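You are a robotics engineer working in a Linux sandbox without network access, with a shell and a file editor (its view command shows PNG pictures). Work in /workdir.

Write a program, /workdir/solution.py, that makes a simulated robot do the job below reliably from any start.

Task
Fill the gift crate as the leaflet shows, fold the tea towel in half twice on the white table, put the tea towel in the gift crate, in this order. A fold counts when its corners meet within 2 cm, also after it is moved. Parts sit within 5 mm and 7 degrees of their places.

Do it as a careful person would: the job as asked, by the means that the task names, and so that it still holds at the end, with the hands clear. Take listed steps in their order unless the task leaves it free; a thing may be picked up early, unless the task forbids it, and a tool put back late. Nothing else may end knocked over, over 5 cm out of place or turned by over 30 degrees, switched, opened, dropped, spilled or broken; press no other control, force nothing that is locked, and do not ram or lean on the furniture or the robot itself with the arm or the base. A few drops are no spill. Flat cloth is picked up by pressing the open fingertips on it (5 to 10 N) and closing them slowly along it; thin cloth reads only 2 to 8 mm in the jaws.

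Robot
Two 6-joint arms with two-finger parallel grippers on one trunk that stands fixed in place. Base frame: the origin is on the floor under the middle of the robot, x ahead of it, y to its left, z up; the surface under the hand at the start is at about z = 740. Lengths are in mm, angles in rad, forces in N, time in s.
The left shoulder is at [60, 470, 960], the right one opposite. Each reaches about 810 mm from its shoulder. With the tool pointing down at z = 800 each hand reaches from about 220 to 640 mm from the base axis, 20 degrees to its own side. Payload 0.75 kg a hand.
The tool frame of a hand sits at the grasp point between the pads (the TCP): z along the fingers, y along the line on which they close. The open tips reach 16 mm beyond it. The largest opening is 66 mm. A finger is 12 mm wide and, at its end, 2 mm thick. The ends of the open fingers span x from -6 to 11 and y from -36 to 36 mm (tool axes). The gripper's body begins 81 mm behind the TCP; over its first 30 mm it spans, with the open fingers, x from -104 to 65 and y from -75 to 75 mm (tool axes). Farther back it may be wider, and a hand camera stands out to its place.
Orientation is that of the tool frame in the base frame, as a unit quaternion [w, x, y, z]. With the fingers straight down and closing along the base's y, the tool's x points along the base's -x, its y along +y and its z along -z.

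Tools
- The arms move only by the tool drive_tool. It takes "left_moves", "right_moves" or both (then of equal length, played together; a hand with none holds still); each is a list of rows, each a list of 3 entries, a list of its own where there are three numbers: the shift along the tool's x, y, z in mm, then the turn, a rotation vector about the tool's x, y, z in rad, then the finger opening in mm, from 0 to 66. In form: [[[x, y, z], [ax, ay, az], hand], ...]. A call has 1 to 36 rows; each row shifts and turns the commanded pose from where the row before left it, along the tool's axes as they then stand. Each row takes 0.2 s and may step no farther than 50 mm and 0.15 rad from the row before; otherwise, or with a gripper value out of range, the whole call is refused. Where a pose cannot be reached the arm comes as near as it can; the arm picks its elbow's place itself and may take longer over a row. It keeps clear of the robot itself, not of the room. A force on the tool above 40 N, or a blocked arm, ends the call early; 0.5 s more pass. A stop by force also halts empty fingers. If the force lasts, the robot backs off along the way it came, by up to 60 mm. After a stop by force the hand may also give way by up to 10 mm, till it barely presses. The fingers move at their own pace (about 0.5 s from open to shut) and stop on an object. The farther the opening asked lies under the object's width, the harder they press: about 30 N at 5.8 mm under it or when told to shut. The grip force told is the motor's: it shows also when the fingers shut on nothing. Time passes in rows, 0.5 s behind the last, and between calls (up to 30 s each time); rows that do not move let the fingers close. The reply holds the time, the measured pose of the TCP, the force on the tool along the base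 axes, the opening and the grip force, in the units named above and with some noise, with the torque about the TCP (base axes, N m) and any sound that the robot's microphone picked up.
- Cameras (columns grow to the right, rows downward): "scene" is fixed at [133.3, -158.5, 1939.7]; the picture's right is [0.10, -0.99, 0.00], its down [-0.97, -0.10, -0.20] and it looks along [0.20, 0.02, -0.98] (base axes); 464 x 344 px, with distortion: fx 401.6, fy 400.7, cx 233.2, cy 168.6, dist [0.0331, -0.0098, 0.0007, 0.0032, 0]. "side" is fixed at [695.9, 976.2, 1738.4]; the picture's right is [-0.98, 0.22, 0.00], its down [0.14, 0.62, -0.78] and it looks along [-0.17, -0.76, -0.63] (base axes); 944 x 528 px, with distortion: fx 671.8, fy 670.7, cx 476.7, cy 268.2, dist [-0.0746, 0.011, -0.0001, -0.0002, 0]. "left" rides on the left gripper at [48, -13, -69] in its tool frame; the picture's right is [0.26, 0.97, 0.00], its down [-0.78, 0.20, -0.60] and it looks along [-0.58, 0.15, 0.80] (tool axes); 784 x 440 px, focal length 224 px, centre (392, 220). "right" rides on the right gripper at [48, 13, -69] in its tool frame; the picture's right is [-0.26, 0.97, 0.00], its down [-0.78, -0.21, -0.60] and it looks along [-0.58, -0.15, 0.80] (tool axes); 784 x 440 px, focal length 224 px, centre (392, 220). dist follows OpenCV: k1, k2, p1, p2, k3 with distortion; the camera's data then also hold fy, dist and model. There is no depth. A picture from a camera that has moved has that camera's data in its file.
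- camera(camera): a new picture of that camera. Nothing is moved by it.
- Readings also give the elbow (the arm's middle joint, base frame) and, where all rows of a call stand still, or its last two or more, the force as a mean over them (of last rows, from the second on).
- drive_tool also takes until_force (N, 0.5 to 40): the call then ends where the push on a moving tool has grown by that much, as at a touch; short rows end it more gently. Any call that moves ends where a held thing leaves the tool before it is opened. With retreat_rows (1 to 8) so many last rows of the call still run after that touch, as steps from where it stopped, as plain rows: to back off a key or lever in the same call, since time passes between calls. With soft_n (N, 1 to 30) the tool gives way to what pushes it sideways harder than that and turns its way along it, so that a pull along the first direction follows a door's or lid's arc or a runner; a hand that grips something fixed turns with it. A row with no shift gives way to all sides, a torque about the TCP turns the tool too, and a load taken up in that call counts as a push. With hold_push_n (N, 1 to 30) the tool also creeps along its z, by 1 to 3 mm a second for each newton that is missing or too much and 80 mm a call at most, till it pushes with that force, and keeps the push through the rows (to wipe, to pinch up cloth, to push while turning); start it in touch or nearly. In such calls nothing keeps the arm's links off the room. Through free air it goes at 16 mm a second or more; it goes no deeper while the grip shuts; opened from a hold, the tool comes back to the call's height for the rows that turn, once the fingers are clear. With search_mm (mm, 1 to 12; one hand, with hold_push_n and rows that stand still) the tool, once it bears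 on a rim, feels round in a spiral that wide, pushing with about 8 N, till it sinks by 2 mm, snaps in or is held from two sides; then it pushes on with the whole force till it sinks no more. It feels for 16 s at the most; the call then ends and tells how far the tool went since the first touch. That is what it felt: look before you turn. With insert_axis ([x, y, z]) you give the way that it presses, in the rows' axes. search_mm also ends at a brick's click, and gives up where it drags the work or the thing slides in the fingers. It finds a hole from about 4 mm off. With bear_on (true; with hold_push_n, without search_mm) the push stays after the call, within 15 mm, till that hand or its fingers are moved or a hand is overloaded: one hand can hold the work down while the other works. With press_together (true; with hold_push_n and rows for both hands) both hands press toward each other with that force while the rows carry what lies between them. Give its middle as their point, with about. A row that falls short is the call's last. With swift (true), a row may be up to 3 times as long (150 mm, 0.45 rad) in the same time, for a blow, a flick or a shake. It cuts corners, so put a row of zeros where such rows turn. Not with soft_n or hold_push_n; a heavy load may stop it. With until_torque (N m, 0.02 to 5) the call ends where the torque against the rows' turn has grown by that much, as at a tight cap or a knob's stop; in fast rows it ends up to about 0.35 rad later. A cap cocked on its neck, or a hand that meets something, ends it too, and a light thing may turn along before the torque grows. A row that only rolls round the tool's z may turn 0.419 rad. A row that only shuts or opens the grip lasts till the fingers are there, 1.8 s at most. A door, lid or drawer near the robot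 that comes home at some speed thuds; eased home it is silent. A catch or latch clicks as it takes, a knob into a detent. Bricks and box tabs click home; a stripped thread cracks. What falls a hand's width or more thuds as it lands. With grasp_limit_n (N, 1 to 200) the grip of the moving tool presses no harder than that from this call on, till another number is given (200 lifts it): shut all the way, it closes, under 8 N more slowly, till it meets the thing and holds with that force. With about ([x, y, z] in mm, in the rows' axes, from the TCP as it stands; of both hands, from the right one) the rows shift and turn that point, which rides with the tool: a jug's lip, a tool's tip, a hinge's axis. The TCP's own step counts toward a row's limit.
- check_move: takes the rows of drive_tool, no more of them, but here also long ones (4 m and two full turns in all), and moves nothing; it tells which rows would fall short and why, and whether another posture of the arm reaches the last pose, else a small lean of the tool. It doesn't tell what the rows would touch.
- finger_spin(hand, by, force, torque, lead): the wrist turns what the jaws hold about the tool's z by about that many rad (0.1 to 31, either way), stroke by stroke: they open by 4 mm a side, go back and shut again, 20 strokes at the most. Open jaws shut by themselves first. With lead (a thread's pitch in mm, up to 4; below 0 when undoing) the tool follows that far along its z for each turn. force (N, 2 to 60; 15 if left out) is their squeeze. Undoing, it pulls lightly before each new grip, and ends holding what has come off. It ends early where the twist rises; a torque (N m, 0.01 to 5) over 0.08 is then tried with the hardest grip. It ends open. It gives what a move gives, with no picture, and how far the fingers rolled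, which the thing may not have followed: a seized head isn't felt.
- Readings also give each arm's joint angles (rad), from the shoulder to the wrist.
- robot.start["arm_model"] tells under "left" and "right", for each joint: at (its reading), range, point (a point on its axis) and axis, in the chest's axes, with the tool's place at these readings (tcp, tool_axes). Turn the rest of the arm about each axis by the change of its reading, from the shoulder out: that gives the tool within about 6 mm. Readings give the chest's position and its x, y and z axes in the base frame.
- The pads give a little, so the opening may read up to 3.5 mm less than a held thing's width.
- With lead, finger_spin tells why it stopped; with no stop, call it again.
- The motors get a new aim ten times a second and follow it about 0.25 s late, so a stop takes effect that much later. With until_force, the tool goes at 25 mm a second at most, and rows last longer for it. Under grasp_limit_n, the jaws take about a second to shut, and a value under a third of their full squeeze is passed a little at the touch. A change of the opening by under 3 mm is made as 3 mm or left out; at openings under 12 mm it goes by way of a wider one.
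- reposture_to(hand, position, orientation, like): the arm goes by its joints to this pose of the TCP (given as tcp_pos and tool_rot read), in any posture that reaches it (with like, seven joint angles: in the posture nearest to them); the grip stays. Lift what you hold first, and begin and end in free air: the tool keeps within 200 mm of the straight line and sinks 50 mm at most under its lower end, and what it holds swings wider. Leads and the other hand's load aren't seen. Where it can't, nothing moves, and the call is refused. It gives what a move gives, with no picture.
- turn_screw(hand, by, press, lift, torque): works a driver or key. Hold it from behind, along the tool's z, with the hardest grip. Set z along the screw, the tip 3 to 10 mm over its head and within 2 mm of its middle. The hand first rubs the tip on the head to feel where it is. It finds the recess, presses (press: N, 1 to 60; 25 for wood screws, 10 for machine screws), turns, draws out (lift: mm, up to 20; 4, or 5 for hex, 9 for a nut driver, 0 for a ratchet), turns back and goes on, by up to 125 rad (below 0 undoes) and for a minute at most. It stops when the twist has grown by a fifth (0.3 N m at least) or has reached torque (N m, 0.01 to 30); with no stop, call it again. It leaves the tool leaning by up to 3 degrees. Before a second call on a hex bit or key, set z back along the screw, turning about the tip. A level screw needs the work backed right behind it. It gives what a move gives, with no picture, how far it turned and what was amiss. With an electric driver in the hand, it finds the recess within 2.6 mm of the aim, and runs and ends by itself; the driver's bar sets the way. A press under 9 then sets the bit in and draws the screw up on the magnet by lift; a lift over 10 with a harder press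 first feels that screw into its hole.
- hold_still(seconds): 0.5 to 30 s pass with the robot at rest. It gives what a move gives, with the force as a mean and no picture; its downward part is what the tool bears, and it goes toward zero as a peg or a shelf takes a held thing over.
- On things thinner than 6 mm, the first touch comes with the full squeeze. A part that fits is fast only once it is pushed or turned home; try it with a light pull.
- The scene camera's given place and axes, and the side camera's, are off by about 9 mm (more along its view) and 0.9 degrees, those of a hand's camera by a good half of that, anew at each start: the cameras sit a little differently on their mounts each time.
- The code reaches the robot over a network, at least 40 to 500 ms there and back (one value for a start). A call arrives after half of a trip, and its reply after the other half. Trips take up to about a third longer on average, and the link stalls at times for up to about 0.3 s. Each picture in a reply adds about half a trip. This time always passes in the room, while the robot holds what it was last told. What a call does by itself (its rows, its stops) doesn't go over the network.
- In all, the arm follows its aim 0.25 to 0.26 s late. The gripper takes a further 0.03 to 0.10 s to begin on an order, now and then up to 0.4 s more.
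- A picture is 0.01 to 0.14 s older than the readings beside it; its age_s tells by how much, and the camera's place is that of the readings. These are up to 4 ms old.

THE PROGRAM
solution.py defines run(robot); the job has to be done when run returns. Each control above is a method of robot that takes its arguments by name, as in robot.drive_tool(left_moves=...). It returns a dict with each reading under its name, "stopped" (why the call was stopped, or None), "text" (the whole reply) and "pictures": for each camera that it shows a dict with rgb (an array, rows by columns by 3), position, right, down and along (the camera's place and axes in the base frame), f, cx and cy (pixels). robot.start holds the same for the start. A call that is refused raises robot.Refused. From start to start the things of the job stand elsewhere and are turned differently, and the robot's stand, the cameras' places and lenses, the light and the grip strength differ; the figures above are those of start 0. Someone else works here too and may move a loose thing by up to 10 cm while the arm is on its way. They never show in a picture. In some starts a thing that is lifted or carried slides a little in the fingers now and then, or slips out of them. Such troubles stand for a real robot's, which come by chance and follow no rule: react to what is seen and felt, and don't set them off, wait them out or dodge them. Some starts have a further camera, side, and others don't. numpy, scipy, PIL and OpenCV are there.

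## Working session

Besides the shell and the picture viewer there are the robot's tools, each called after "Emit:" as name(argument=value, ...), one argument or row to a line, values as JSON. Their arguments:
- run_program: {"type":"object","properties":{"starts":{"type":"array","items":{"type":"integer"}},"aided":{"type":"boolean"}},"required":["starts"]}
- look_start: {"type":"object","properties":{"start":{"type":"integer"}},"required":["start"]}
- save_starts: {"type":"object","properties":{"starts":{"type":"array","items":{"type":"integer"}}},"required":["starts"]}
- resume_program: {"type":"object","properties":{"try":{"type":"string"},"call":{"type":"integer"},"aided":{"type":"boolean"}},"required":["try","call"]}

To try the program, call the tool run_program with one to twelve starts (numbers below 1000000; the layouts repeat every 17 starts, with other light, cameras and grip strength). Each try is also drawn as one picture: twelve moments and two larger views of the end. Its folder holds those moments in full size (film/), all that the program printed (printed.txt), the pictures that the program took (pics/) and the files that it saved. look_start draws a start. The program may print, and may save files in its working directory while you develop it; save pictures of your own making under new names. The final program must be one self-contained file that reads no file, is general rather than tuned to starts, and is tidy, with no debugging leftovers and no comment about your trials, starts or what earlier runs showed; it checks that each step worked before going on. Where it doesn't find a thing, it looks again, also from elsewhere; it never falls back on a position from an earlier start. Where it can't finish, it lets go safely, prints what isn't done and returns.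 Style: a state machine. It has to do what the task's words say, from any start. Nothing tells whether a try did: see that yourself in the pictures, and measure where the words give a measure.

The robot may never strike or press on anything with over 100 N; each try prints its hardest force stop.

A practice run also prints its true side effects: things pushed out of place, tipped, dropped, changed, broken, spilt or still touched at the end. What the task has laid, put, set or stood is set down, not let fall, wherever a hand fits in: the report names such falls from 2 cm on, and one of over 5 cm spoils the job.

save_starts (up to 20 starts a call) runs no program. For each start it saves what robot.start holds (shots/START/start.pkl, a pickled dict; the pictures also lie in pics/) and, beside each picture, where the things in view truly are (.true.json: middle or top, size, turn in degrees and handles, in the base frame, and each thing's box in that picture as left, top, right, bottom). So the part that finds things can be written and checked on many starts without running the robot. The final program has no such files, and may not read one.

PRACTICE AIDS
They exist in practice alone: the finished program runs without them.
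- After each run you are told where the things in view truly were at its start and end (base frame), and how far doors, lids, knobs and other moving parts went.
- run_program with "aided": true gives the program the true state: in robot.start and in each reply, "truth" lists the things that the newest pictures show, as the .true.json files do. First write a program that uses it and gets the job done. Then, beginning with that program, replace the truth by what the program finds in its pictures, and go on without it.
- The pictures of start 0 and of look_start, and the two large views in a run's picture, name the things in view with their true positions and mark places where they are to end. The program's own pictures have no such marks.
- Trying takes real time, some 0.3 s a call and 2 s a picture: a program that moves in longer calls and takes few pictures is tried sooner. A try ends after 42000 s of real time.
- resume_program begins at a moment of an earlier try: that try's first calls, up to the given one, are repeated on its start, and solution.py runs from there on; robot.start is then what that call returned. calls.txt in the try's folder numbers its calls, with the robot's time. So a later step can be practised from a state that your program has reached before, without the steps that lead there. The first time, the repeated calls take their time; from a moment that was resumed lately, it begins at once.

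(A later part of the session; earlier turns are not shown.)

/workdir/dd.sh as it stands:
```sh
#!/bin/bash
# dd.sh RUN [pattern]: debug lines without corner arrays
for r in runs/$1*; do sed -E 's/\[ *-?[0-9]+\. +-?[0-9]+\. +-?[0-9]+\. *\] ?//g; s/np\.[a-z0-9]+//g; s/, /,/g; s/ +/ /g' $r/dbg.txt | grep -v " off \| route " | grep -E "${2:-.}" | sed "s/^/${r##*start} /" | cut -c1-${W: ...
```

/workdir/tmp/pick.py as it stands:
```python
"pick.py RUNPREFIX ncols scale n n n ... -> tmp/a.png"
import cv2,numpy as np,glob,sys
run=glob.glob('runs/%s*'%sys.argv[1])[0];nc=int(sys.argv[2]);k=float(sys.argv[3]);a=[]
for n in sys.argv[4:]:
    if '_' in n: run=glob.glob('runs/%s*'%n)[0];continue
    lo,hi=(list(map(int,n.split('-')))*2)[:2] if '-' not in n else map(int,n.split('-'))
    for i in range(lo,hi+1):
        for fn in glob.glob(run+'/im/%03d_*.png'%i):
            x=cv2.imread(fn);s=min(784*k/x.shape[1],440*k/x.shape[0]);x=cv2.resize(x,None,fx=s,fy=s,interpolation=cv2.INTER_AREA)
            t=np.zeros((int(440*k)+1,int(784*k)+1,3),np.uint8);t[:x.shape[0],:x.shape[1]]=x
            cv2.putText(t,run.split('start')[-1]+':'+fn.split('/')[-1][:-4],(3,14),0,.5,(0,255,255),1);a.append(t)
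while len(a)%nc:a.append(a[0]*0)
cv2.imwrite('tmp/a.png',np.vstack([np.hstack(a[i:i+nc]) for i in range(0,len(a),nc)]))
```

```bash
cd /workdir; cat tmp/hang.py; python tmp/hang.py 064_ | cut -c1-200; python tmp/hang.py 063_ | cut -c1-200; grep -n "class Crate" -A22 src/e_models.py
```

```text
import re,sys,glob,numpy as np
for d in sorted(sum((glob.glob('runs/'+p+'*') for p in sys.argv[1:]),[])):
    L=open(d+'/dbg.txt').read().split('\n')
    for i,l in enumerate(L):
        if 'CYCLE' in l and 'CYCLE 1' not in l:
            prev=[x for x in L[:i] if 'TROUBLE' in x][-1].split('TROUBLE')[1].split('[')[0]
            out=[]
            for x in L[i:i+40]:
                if ' lifted' in x: out.append('\n     L'+re.search(r'lifted (\[.*?\])',x)[1])
                if ' drew' in x:
                    v=[np.array([float(k) for k in re.findall(r'-?\d+\.?\d*',s)]) for s in re.findall(r'\[([^\]]*)\]',x)[2:]]
                    if len(v)==5 and v[0][2]>1100: out.append('h%d %s'%(v[0][2]-740,[int(np.linalg.norm(c-v[0])) for c in v[1:]]))
                if 'missed' in x or 'caught' in x: break
            print(d[5:],l.split(']')[0][1:],prev,*out)
064_start416 671 931s  CHECK_STOWED the corners do not meet  
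     L[2.9] h524 [91, 236, 225, 103] 
     L[4.3] h600 [134, 236, 244, 141]
064_start416 919 1327s  CHECK_SECOND the corners do not meet  
     L[2.4] h606 [190, 244, 254, 212]
064_start416 958 1390s  TAKE_DIAGONAL it has left the fingers  
     L[3.1] h606 [250, 388, 238, 20]
064_start417 796 1152s  CHECK_STOWED again  
     L[2.6] h525 [115, 231, 233, 111] 
     L[2.6] h600 [213, 164, 215, 201]
064_start417 851 1262s  TAKE_DIAGONAL it has left the fingers  
     L[0.0] 
     L[2.0] h604 [334, 197, 132, 290]
064_start419 687 1139s  CHECK_SECOND the corners do not meet  
     L[3.0] h606 [165, 182, 186, 178]
064_start419 818 1362s  TAKE_DIAGONAL the fingers do not catch it  
     L[1.5] h611 [393, 288, 75, 263]
064_start421 583 745s  CHECK_SECOND the corners do not meet  
     L[3.1] h592 [72, 167, 67, 75]
064_start421 702 923s  TAKE_DIAGONAL the fingers do not catch it  
     L[2.5] h607 [35, 218, 250, 28]
064_start423 747 1307s  CHECK_STOWED the corners do not meet  
     L[2.2] h523 [95, 241, 237, 106] 
     L[3.0] h602 [70, 157, 162, 67]
064_start423 921 1638s  TAKE_EDGE it has left the fingers  
     L[3.0] h607 [9, 250, 468, 359]
064_start425 560 1012s  CHECK_SECOND the corners do not meet  
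     L[8.4] h601 [181, 232, 273, 246]
064_start425 610 1106s  TAKE_DIAGONAL the fingers do not catch it  
     L[4.7] h600 [210, 99, 148, 196]
064_start425 660 1206s  TAKE_DIAGONAL the fingers do not catch it  
     L[2.2] h604 [210, 320, 215, 73]
064_start426 898 1308s  CHECK_STOWED the corners do not meet  
     L[1.9] h524 [296, 376, 240, 88] 
     L[3.8] h599 [64, 131, 325, 268]
064_start428 679 970s  CLAMP_CORNERS the fingers do not hold two flat layers  
     L[2.0] h611 [86, 283, 389, 276]
064_start428 919 1372s  CHECK_STOWED again  
     L[2.7] h528 [90, 233, 107, 35] 
     L[7.5] h601 [58, 187, 53, 20]
064_start429 815 1371s  CHECK_STOWED again  
     L[2.1] h524 [119, 227, 232, 114] 
     L[2.1] h605 [256, 259, 184, 184]
064_start430 633 846s  CHECK_STOWED the corners do not meet  
     L[2.8] h525 [98, 232, 236, 119] 
     L[2.8] h602 [123, 119, 141, 107]
064_start430 781 1075s  TAKE_DIAGONAL the fingers do not catch it  
     L[4.0] h598 [220, 15, 365, 438]
064_start430 994 1415s  CHECK_SECOND the corners do not meet  
     L[3.6] h604 [244, 201, 225, 239]
064_start431 524 702s  CHECK_SECOND the corners do not meet  
     L[3.6] h606 [69, 153, 72, 71]
064_start431 664 893s  TAKE_DIAGONAL it has left the fingers  
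     L[2.7] h604 [256, 389, 260, 54]
064_start431 1002 1430s  CHECK_SECOND the corners do not meet  
     L[2.1] h606 [188, 250, 256, 194]
064_start432 521 743s  CHECK_STOWED again  
     L[4.3] h526 [103, 131, 104, 110] 
     L[2.2] h604 [130, 140, 339, 323]
064_start432 588 866s  TAKE_DIAGONAL the fingers do not catch it  
     L[5.1] h604 [133, 115, 321, 326]
064_start432 635 944s  TAKE_DIAGONAL the fingers do not catch it  
     L[4.3] h604 [56, 108, 192, 263]
064_start432 685 1023s  TAKE_DIAGONAL the fingers do not catch it  
     L[5.2] h606 [23, 203, 223, 203]
064_start432 735 1106s  TAKE_DIAGONAL the fingers do not catch it  
     L[3.3] h603 [54, 206, 247, 173]
064_start432 785 1185s  TAKE_DIAGONAL the fingers do not catch it  
     L[1.9] h604 [91, 165, 406, 374]
063_start400 364 478s  TAKE_EDGE it is out of reach  
     L[2.2] h596 [17, 150, 394, 347]
063_start401 554 839s  CHECK_STOWED again  
     L[1.9] h513 [97, 240, 380, 309] 
     L[4.1] h586 [287, 247, 125, 126] h460 [281, 237, 138, 146]
063_start402 580 797s  CHECK_STOWED again  
     L[1.9] h527 [86, 234, 382, 316] 
     L[4.6] h599 [26, 242, 419, 306] h600 [27, 250, 411, 295]
063_start403 547 788s  CHECK_STOWED again  
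     L[1.9] h525 [86, 232, 375, 307] 
     L[7.2] h600 [62, 206, 411, 345] h602 [58, 208, 413, 349]
063_start404 561 787s  CHECK_STOWED again  
     L[2.1] h516 [93, 246, 390, 305] 
     L[2.7] h604 [53, 202, 355, 284] h470 [55, 215, 373, 301]
063_start405 682 1008s  CHECK_STOWED again  
     L[4.4] h524 [100, 225, 224, 108] 
     L[2.9] h606 [96, 242, 294, 142] h476 [114, 255, 295, 188]
063_start406 685 1042s  CHECK_STOWED again  
     L[2.2] h525 [230, 101, 98, 244] 
     L[3.9] h599 [168, 52, 52, 173] h469 [162, 70, 80, 175]
063_start407 394 488s  TAKE_EDGE the hands cannot get there  
     L[3.3] h605 [61, 134, 405, 350]
063_start410 547 733s  CHECK_STOWED again  
     L[1.8] h525 [96, 246, 361, 263] 
     L[2.5] h603 [44, 177, 373, 319] h472 [46, 182, 371, 303]
063_start411 597 854s  CHECK_STOWED again  
     L[1.9] h527 [106, 234, 352, 277] 
     L[6.1] h608 [71, 168, 368, 327] h479 [67, 162, 365, 337]
063_start414 623 924s  CHECK_STOWED again  
     L[1.9] h524 [114, 233, 380, 304] 
     L[1.9] h606 [124, 267, 326, 219] h478 [135, 277, 330, 235]
063_start415 358 569s  TAKE_DIAGONAL the fingers do not catch it  
     L[8.4] h598 [419, 349, 51, 197]
105:class Crate(Model):
106-    """The crate's y axis points toward the bays of the jars."""
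107-
108-    OUTER, INNER, RIM, FLOOR, SLOT, SOCKET_TOP = 133.0, 125.0, 40.0, 6.0, 68.0, 34.0
109-    SOCKETS = {"spoon": (-108, 86.5), "dipper": (-108, 115.5)}
110-    BAYS = {"red": (-67.75, 98.6), "purple": (-13.25, 98.6), "yellow": (41.25, 98.6), "green": (96.2, 98.6)}
111-
112-    def __init__(self):
113-        o, i = self.OUTER, self.INNER
114-        self.edges, self.edge_tones = np.zeros((0, 2, 3)), np.zeros((0, 3))
115-        self.lines(rectangle((-o, -o), (o, o), self.RIM), 22, ANY)
116-        self.lines(rectangle((-o, -o), (o, o), 1), 44, ANY)
117-        self.lines(rectangle((-i, -i), (i, i), self.RIM), 21, DARKER)
118-        self.walls = len(self.edges)
119-        self.boxes = [((-o, -o, 0), (o, -i, self.RIM)), ((-o, i, 0), (o, o, self.RIM)),
120-                      ((-o, -o, 0), (-i, o, self.RIM)), ((i, -o, 0), (o, o, self.RIM))]
121-        for x in -95 + 54.5 * np.arange(4):
122-            self.boxes.append(((x - 1.6, 75, 0), (x + 1.6, i, 28)))
123-            self.lines(rectangle(*self.boxes[-1], 28)[1::2], 17, LIGHTER)
124-        for x, y in itertools.product((-i, i - 7), (self.SLOT - 8.5, self.SLOT + 3.5)):
125-            self.boxes.append(((x, y, 0), (x + 7, y + 5, 38)))
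126-            self.lines(rectangle(*self.boxes[-1], 38), 10, LIGHTER)
127-        for place in self.SOCKETS.values():
```

```bash
cd /workdir; grep -E 'lowest|missed|caught' runs/064_start426/dbg.txt | tail -18 | cut -c1-170; grep -E 'lowest|missed|caught' runs/064_start428/dbg.txt | tail -10 | cut -c1-170;  echo; W=120 ./dd.sh 064_ 'lowest|caught' | sed -E 's/ \[[0-9]+ [0-9]+s\]//' | awk '/lowest/{l=$0} /caught/{print l, "=>", $3}' | sort -k13 | head -0; grep -h -E 'lowest|caught' runs/064_*/dbg.txt | sed -E 's/^\[[0-9]+ [0-9]+s\] +//' | awk '/lowest/{l=$0} /caught/{ if ($2<1.2) print l, "=>", $2}'; ls runs/064_start426/im | tail -32 | tr '\n' ' '
```

```text
[1111 1647s]   lowest [367.  57. 936.] 1.2 true [ -1.  -9. -18.]
[1115 1652s]   caught 0.0 [ 302.   87. 1115.] [ 340.   77. 1348.] [ 415.   80. 1006.] [366.  72. 919.]
[1116 1653s]   missed [367.  57. 936.] True [ 315.   90. 1113.] [ 340.   77. 1348.] [ 426.   78. 1008.] [374.  45. 918.]
[1125 1663s]   lowest [362.  64. 916.] 0.91 true [ -5.  -6. -19.]
[1129 1667s]   caught 0.0 [ 296.  137. 1107.] [ 347.   77. 1325.] [ 420.   71. 1001.] [339.  85. 900.]
[1130 1668s]   missed [362.  64. 916.] True [ 294.  114. 1101.] [ 347.   77. 1325.] [ 431.  116. 1005.] [362.  49. 897.]
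[1139 1680s]   lowest [367.  84. 892.] 3.45 true [  9.  -3. -20.]
[1143 1684s]   caught 0.0 [ 312.  -12. 1085.] [ 334.   62. 1314.] [352. 140. 957.] [382. 106. 873.]
[1144 1685s]   missed [367.  84. 892.] True [ 300.   -4. 1085.] [ 334.   62. 1314.] [386. 131. 958.] [378.  76. 872.]
[1153 1696s]   lowest [347.  77. 924.] 0.95 true [ -2.  -9. -17.]
[1157 1700s]   caught 0.0 [ 302.  100. 1106.] [ 343.   80. 1332.] [ 416.   90. 1006.] [339.  93. 908.]
[1158 1702s]   missed [347.  77. 924.] True [ 300.   98. 1106.] [ 343.   80. 1332.] [ 423.  105. 1007.] [333.  64. 908.]
[1167 1712s]   lowest [379.  73. 899.] 9.23 true [  2. -12. -21.]
[1171 1716s]   caught 0.0 [ 285.   86. 1089.] [ 341.   72. 1317.] [407. 113. 963.] [389.  84. 879.]
[1172 1718s]   missed [379.  73. 899.] True [ 296.   92. 1086.] [ 341.   72. 1317.] [419.  98. 964.] [374.  53. 878.]
[1181 1727s]   lowest [364.  70. 919.] 9.43 true [  4.  -9. -22.]
[1185 1731s]   caught 0.0 [ 292.   89. 1103.] [ 342.   78. 1327.] [402. 110. 985.] [369.  80. 898.]
[1186 1733s]   missed [364.  70. 919.] True [ 298.   93. 1102.] [ 341.   78. 1327.] [410. 107. 986.] [372.  58. 898.]
[1028 1547s]   lowest [379.  99. 900.] 5.72 true [-11.  14. -22.]
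[1032 1551s]   caught 0.0 [329.  18. 966.] [378.  88. 873.] [ 374.   36. 1070.] [ 347.   41. 1287.]
[1033 1553s]   missed [379.  99. 900.] True [328.  16. 967.] [371. 117. 879.] [ 374.   35. 1071.] [ 347.   41. 1287.]
[1042 1565s]   lowest [397. 102. 921.] 15.76 true [ -9.  24. -27.]
[1042 1565s]   missed [397. 102. 921.] False [309.  36. 990.] [388. 126. 894.] [ 383.   73. 1070.] [ 361.   43. 1296.]
[1051 1577s]   lowest [397. 102. 904.] 11.65 true [ -9.  19. -25.]
[1055 1582s]   caught 0.0 [320.  33. 972.] [393.  96. 875.] [ 384.   50. 1061.] [ 354.   43. 1282.]
[1056 1583s]   missed [397. 102. 904.] True [320.  30. 972.] [383. 125. 879.] [ 384.   51. 1061.] [ 355.   43. 1282.]
[1065 1594s]   lowest [404.  96. 918.] 17.12 true [-10.  22. -27.]
[1065 1594s]   missed [404.  96. 918.] False [315.  44. 984.] [394. 118. 891.] [ 385.   64. 1068.] [ 358.   40. 1291.]

lowest [387.  75. 959.] 5.25 true [  3.   4. -20.] => 0.0
lowest [337.  73. 876.] 1.68 true [ 63. -72.  23.] => 1.0
lowest [369.  23. 962.] 2.58 true [ -7.   9. -25.] => 0.0
lowest [366.  36. 854.] 1.8 true [ -3.  -6. -21.] => 0.9
lowest [355. -16. 913.] 6.67 true [  3.  -8. -29.] => 0.0
lowest [420.  89. 938.] 3.04 true [ 27. -11. -11.] => 1.1
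lowest [361.  32. 931.] 0.39 true [ -3.   6. -21.] => 0.0
lowest [373.   6. 950.] 6.13 true [ -5. -25. -23.] => 0.0
lowest [367.  57. 936.] 1.2 true [ -1.  -9. -18.] => 0.0
lowest [362.  64. 916.] 0.91 true [ -5.  -6. -19.] => 0.0
lowest [367.  84. 892.] 3.45 true [  9.  -3. -20.] => 0.0
lowest [347.  77. 924.] 0.95 true [ -2.  -9. -17.] => 0.0
lowest [379.  73. 899.] 9.23 true [  2. -12. -21.] => 0.0
lowest [364.  70. 919.] 9.43 true [  4.  -9. -22.] => 0.0
lowest [379.  99. 900.] 5.72 true [-11.  14. -22.] => 0.0
lowest [397. 102. 904.] 11.65 true [ -9.  19. -25.] => 0.0
lowest [353.  61. 945.] 1.19 true [ -7.   9. -20.] => 0.0
lowest [354.  95. 909.] 11.5 true [ -4.  12. -28.] => 0.6
lowest [398.  36. 992.] 6.76 true [ 59.   1. -11.] => 0.0
lowest [379.  83. 970.] 4.29 true [-77.   8.  65.] => 0.0
lowest [303. 105. 896.] 5.63 true [ -5.   3. -29.] => 0.0
lowest [426.  39. 899.] 10.69 true [ -9.  11. -31.] => 0.0
lowest [357.  31. 965.] 4.35 true [ 10. -11. -26.] => 0.0
881_right.png 885_right.png 887_right.png 889_scene.png 891_right.png 892_left.png 893_right.png 894_scene.png 900_scene.png 902_right.png 910_right.png 917_scene.png 919_right.png 926_right.png 930_left.png 933_left.png 935_left.png 937_left.png 939_left.png 943_left.png 953_right.png 955_right.png 957_right.png 959_right.png 962_right.png 971_scene.png 975_left.png 977_left.png 985_left.png 993_scene.png 997_left.png 999_right.png 
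```

```bash
cd /workdir; python tmp/pick.py 064_start426 5 0.48 1104-1129 064_start428 1020-1032 1044-1055
```

```text
(no output)
```

View /workdir/tmp/a.png

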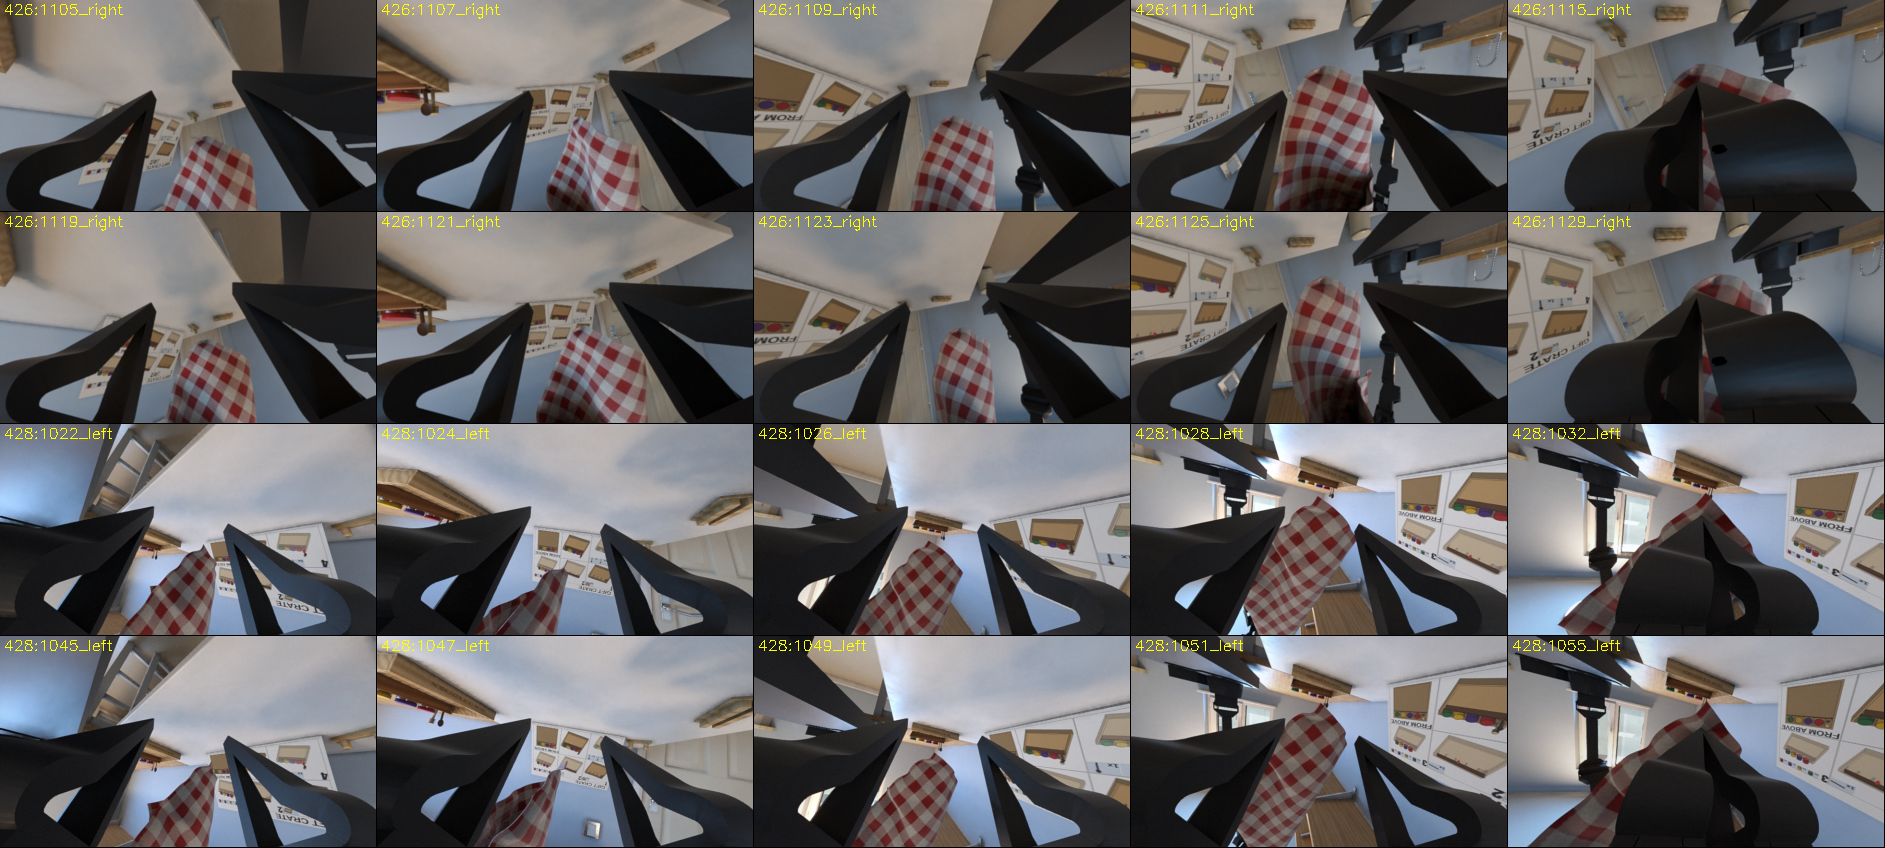

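```bash
cd /workdir; ls tmp | grep src_; grep -n "def unstow" -A10 tmp/src_063/i_towel.py; grep -n "def pinch(" -A24 tmp/src_063/i_towel.py > tmp/p63; grep -n "def pinch(" -A24 src/i_towel.py > tmp/p64; diff <(cut -d- -f2- tmp/p63) <(cut -d- -f2- tmp/p64); for r in runs/063_start40[1-6] runs/063_start41[014] runs/064_start4{16,17,23,26,28,29,30,32}; do echo -n "${r: -3} "; awk '/CYCLE 2|CYCLE 3/{f=1} f&&/ aim /{a=$0} f&&/pressed/{print substr(a,index(a,"aim")), substr($0,index($0,"pressed"),52); exit}' $r/dbg.txt | sed -E 's/array//g'; done
```

```text
src_044
src_048
src_049
src_050
src_050b
src_051
src_059
src_060pre
src_061
src_061pre
src_062
src_062b
src_062pre
src_063
src_063b
src_064
501:    def unstow(self, arm, middle, attempt):
502-        """Lift the towel straight out of the crate."""
503-        bench = self.bench
504-        for part in bench.parts:
505-            part.checked = False
506-        middle = (middle + apply(bench.crate, COMPARTMENT)) / 2
507-        self.pinch({arm: Pinch(at_height(middle, TABLE + Crate.FLOOR + 4), range(6), 44 + 6 * attempt)}, 6 + 2 * attempt)
508-        if self.yaws:
509-            self.draw([at_height(middle, TABLE + 340)], [vec(380, middle[1] + 70, TABLE + 520)], step=16)
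510-
511-    def take_diagonal(self):
1c1
< 244:    def pinch(self, pinches, force=9.0, lift=30 * UP):
---
> 245:    def pinch(self, pinches, force=9.0, lift=30 * UP):
401 aim ('right', ([ 442., -368.,  752.]), 57, 7) pressed (2.0, 29.9, ([-0., -1., -2.]), 8) [ 508
402 aim ('right', ([ 449., -374.,  752.]), 57, 7) pressed (6.5, 3.4, ([-0.,  1., -2.]), 10) [ 525
403 aim ('right', ([ 451., -384.,  752.]), 57, 7) pressed (6.1, 4.7, ([ 2.,  1., -2.]), 11) [ 528
404 aim ('right', ([ 363., -297.,  753.]), 115, 14) pressed (2.1, 29.9, ([-0.,  2., -2.]), 8) [ 411
405 aim ('right', ([ 411., -344.,  753.]), -74, 14) pressed (7.0, 6.6, ([ 1., -0., -2.]), 13) [ 487
406 aim ('right', ([ 476., -426.,  752.]), 57, 7) pressed (6.4, 2.9, ([-0.,  3., -2.]), 10) [ 378
410 aim ('right', ([ 400., -331.,  753.]), -74, 21) pressed (5.6, 3.6, ([ 2.,  1., -1.]), 9) [ 448.
411 aim ('right', ([ 482., -327.,  753.]), 57, 14) pressed (2.1, 32.7, ([ 2.,  1., -2.]), 11) [ 39
414 aim ('right', ([ 590., -405.,  753.]), 57, 21) pressed (6.1, 4.6, ([ 2.,  3., -2.]), 12) [ 583
416 aim ('right', ([ 410., -386.,  753.]), -74, 14) pressed (6.5, 4.3, ([ 1.,  1., -2.]), 8) [ 482.
417 aim ('right', ([ 456., -358.,  752.]), 57, 7) pressed (6.7, 4.1, ([ 0.,  3., -2.]), 9) [ 493.
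423 aim ('right', ([ 466., -420.,  752.]), 57, 7) pressed (5.9, 3.8, ([ 2.,  1., -2.]), 11) [ 392
426 aim ('right', ([ 398., -370.,  753.]), -74, 14) pressed (1.9, 31.2, ([ 1., -1., -1.]), 8) [ 458
428 aim ('right', ([319., -38., 743.]), 115, 21) pressed (2.0, 32.5, ([1., 1., 0.]), 9) [306.  7
429 aim ('right', ([ 457., -381.,  752.]), 57, 7) pressed (2.4, 33.3, ([ 1.,  1., -2.]), 9) [ 502
430 aim ('right', ([ 406., -349.,  752.]), 57, 7) pressed (5.6, 5.0, ([ 0.,  4., -2.]), 11) [ 337
432 aim ('right', ([ 440., -461.,  753.]), -74, 21) pressed (8.1, 11.6, ([ 1.,  1., -2.]), 13) [ 35
```

```bash
cd /workdir; grep -n "propped" -B3 -A5 src/i_towel.py | cut -c1-190; grep -n "checked_corner\|RESTARTS\|mishaps" src/*.py | cut -c1-170; cat tmp/fake.py | head -120
```

```text
259-        # Fingers that the table has held back shut fully only on a new order.
260-        self.play(*(Path(arm).open(0).line(T, 10).open(4).wait(1).open(0).wait(1) for arm, T in goals.items()))
261-        for roll in (0.3, -0.3, 0.45):  # a crease that stands across the jaws props them open until it is tipped over
262:            propped = {arm: T for arm, T in goals.items() if arm.width > pinches[arm].thickest}
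263:            if propped: [self.bench.look(arm) for arm in propped]; dbg('  propped', roll, [arm.width for arm in goals])  # DEV
264-            self.play(*(Path(arm).open(arm.width + 10).wait(1).line(tips_at(apply(T, NIP) + UP, T[:3, :3] @ rot(roll * EX)), 20)
265:                        .open(0).wait(1).line(T, 20) for arm, T in propped.items()))
266-        self.play(*(Path(arm).by(lift, 10) for arm in goals))
267-        self.yaws.update({arm: tool_yaw(T) for arm, T in goals.items() if arm.width > CLOTH})
268-        [self.bench.look(arm) for arm in goals]; dbg('  lifted', [arm.width for arm in goals], *own())  # DEV
269-
270-    def unpinch(self, pinches, dangling=False):
src/i_towel.py:28:RESTARTS = 6  # how often the folding is begun anew because the corners do not meet
src/i_towel.py:91:def checked_corner(view, corner, stripes, height, reach):
src/i_towel.py:434:        if not met and self.restarts < RESTARTS:
src/i_towel.py:662:            doubts, found = zip(*(checked_corner(*each, 2, 7) for each in zip(views, corners, end_stripes(begins))))
src/i_towel.py:682:            doubt, checked = (1, None) if stripes is None else checked_corner(view, corner, stripes, 2, 16)
src/i_towel.py:721:            doubt, top = checked_corner(view, corner, stripes, 6, 18)
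src/i_towel.py:917:        doubt, top = checked_corner(view, outline._replace(tip=outline.tip + 10 * corner.inward), self.stripes + STRIPE, height, 18)
src/j_job.py:12:        self.mishaps = collections.Counter()
src/j_job.py:95:                self.mishaps[fallback, self.packer.part] += 1
src/j_job.py:96:                if self.mishaps[fallback, self.packer.part] > 9:
"dry run of the whole job against a kinematic stand-in (no pictures): tests planning and code paths"
exec(open('exp/v2.py').read()); exec(open('exp/dev.py').read())
import time,traceback,sys,os
LAY=pickle.load(open('tmp/lay.pkl','rb'));LF=pickle.load(open('tmp/leaf.pkl','rb'))
LF[1]=dict(centre=(779,146,873),yaw=-90);LF[10]=dict(centre=(737,65,873),yaw=-87)
V='-v' in sys.argv
def dbg(*a):
    if V or a[0] in (os.environ.get('SHOW','').split(',')) or a[0] in ('TROUBLE','trail','iron trouble','set aside','slide','block to','unreachable','HIT','  scoop'): print('  ',*a)
def checkpoint(j): dbg('==',j.state.name)
gaps=seat_err=stack=lambda *a:0
class F: pass
class RB:
    Refused=type("R",(Exception,),{})
    truth={}
    def camera(s,camera): pass
import os
if os.environ.get('EXP'): exec(open(os.environ['EXP']).read())
def go(s):
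    global LOG,own
    LOG=r=RB();r.start,th=load(0);job=Job(r);b=job.bench;l=LAY[s];th=load(s)[1];r.truth={'tea towel':0};r.rows=0
    def run(*paths,**o):
        n=max((len(p.rows) for p in paths),default=0);r.rows+=n+4;worst=99
        for i in range(n):
            for p in paths:
                if not p.rows: continue
                a=p.arm;old=a.command;a.command,a.opening,a.aim,a.trim,a.play=p.rows[min(i,len(p.rows)-1)];a.joints=a.aim;a.reading=a.links(a.aim)[2]
                g=gap(old,a.command);assert norm(g[:3])<150 and norm(g[3:])<.45,g
                a.width=max(a.opening,r.w.get(a,8 if job.state.name in('MAKE_ROOM',) else 2))
                c=clearance(hand(round(a.width)),a.pose,b.things(job.packer.part)+[(hand(round(b.other(a).width)),b.other(a).pose),(ROOM,pose(-12*UP))],5)
                worst=min(worst,c)
                if c<0 and V: print('     hit',a.side,i,n,round(c),a.pose[:3,3].round(),[k for k,o in enumerate(b.things(job.packer.part)+[(hand(round(b.other(a).width)),b.other(a).pose)]) if clearance(hand(round(a.width)),a.pose,[o],5)<0])
        if worst<-3.5: dbg('HIT',job.state.name,round(worst),job.packer.part and job.packer.part.name)
    r.w={};b.run=run
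    def look(arm=None,alone=False):
        v=F();v.arm=arm;v.hidden=0;v.cover=lambda *a:0;return v
    b.look=look;b.check_load=b.look_at_crate=b.follow_crate=lambda *a:None
    ci=job.packer.close_in
    def close_in(arm,part,grip,*a): r.w[arm]=grip.width;return ci(arm,part,grip,*a)
    job.packer.close_in=close_in;job.packer.sight=lambda arm,part,belief,m:belief
    pd=job.packer.put_down
    def put_down(*a): pd(*a);r.w={}
    job.packer.put_down=put_down
    def cp(*a): r.w={};return True
    job.packer.seated=cp;job.packer.sighting=lambda *a:(0,0)
    b.marks[CRATE]=b.survey.landmark(l['C']);t=LF[s];b.fixtures={HOLDER:l['H'],LEAFLET:level(at_height(t['centre'],740),(t['yaw']+90)*DEG)@pose((-96,0,0)),BLOCK:l['B']}
    t=th['white table_top']['top'];b.edges=(t[0]-310,t[1]+445);c=np.array(th['tea towel']['corners']);c[:,2]=740;b.heap=[(Solid(np.vstack([c,(c+c.mean(0))/2+55*UP])),pose())]
    for p in b.parts: p.pose=l['B']@IN_BLOCK if p.name=='divider' else l['H']@IN_HOLDER[p.name] if p.name in IN_HOLDER else l[p.name]
    f=job.folder
    def patch(v):
        n=job.state.name;S=f.site
        if n=='LIFT_TOWEL' and CYCLES[0]==2 and not UNSTOWED[0]: return f.place[:3,3]+np.array([(0,0,0),(1,1,0)])
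        if n=='LIFT_TOWEL': return np.vstack([c,c*.9+.1*c.mean(0)])
        if n=='TAKE_EDGE': return np.array([S+(5,35,0),S+(5,140,0)])
        if n=='SECOND_FOLD' and f.yaws: X=tips(b.left)[0]+215;return np.array([(X,S[1],740),(X,S[1]+100,740)])
        if n=='SPREAD': return np.array([S+(5,0,0),S+(5,100,0)])
        if n=='CHECK_FIRST': return apply(f.place,np.array([(x,y,0) for x in (-105,105) for y in (-150,150)]))
        if n=='CHECK_SECOND': return apply(f.place,np.array([(x,y,0) for x in (-75,75) for y in (-105,105)]))
        return np.array([k.tip+d*EX for k in f.corners for d in (0,150)])
    f.patch=patch;b.towel_points=lambda v,area=None,*a,**k:np.tile(b.crate[:3,3],(400,1)) if area is None else np.tile(np.r_[np.mean(area,0),745],(400,1))
    def own(): return np.zeros((1,3))
    tp=b.towel_points
    b.towel_points=lambda v,area=None,*a,**k:apply(f.place,floor_plan((-75,-105),(75,105),3.,0).reshape(-1,3)) if area is not None and job.state.name in('CHECK_SECOND','CHECK_STOWED') else tp(v,area)
    b.on_towel=lambda v,p:(p[...,0]>1e9) if p.shape[0]<20 else (np.indices(p.shape[:2])[0]>43)&(np.indices(p.shape[:2])[1]<25)
    f.corner_in=lambda v,e,*a:(e,True);globals()['checked_corner']=lambda v,c,*a:(.1,c);CYCLES[0]=0 if '-2' in sys.argv else 5;CYCLES[1]=1
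    f.lowest_in=lambda a,g:((a.pose@a.seat)[:3,3],tips(b.other(a))+(30,-20,-(380+10*(s%8))))
    job.state=State.NEXT_PART
    if '-t' in sys.argv:
        for p in b.parts: p.packed=p.checked=True
    if '-l' in sys.argv:
        rng=np.random.default_rng(s);np0=job.next_part;job.make_room=lambda:State.DONE
        def nxt():
            st=np0();p=job.packer.part
            while p is not None:
                T=level((rng.uniform(290,620),rng.uniform(-450,-0) if 'jar' in p.name else rng.uniform(-300,330),740),rng.uniform(0,6.28))@p.model.lying
                if at_floor(b.free_space(b.things(p)+b.heap),apply(T,p.model.points)).min()>3: p.pose=T;print('  >',p.name,apply(T,p.model.high*UP/2)[:2].round(),round(heading(T[:3,2])/DEG),round(time.time()-t0));break
            return st
        job.next_part=nxt
        def resc(): p=job.packer.part;p.arm=None;p.packed=p.checked=True;r.w={};job.mishaps.clear();[setattr(a,'width',66) for a in b.arms];return State.NEXT_PART
        job.packer.rescue_part=resc
    b.park();t0=time.time()
    try: job.run()
    except Exception: print(traceback.format_exc(limit=-3))
    print(s,job.state.name,'sim',r.rows//5,'cpu',round(time.time()-t0),flush=True)
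for s in [int(a) for a in sys.argv[1:] if a[0]!='-'] or range(17): go(s)
```

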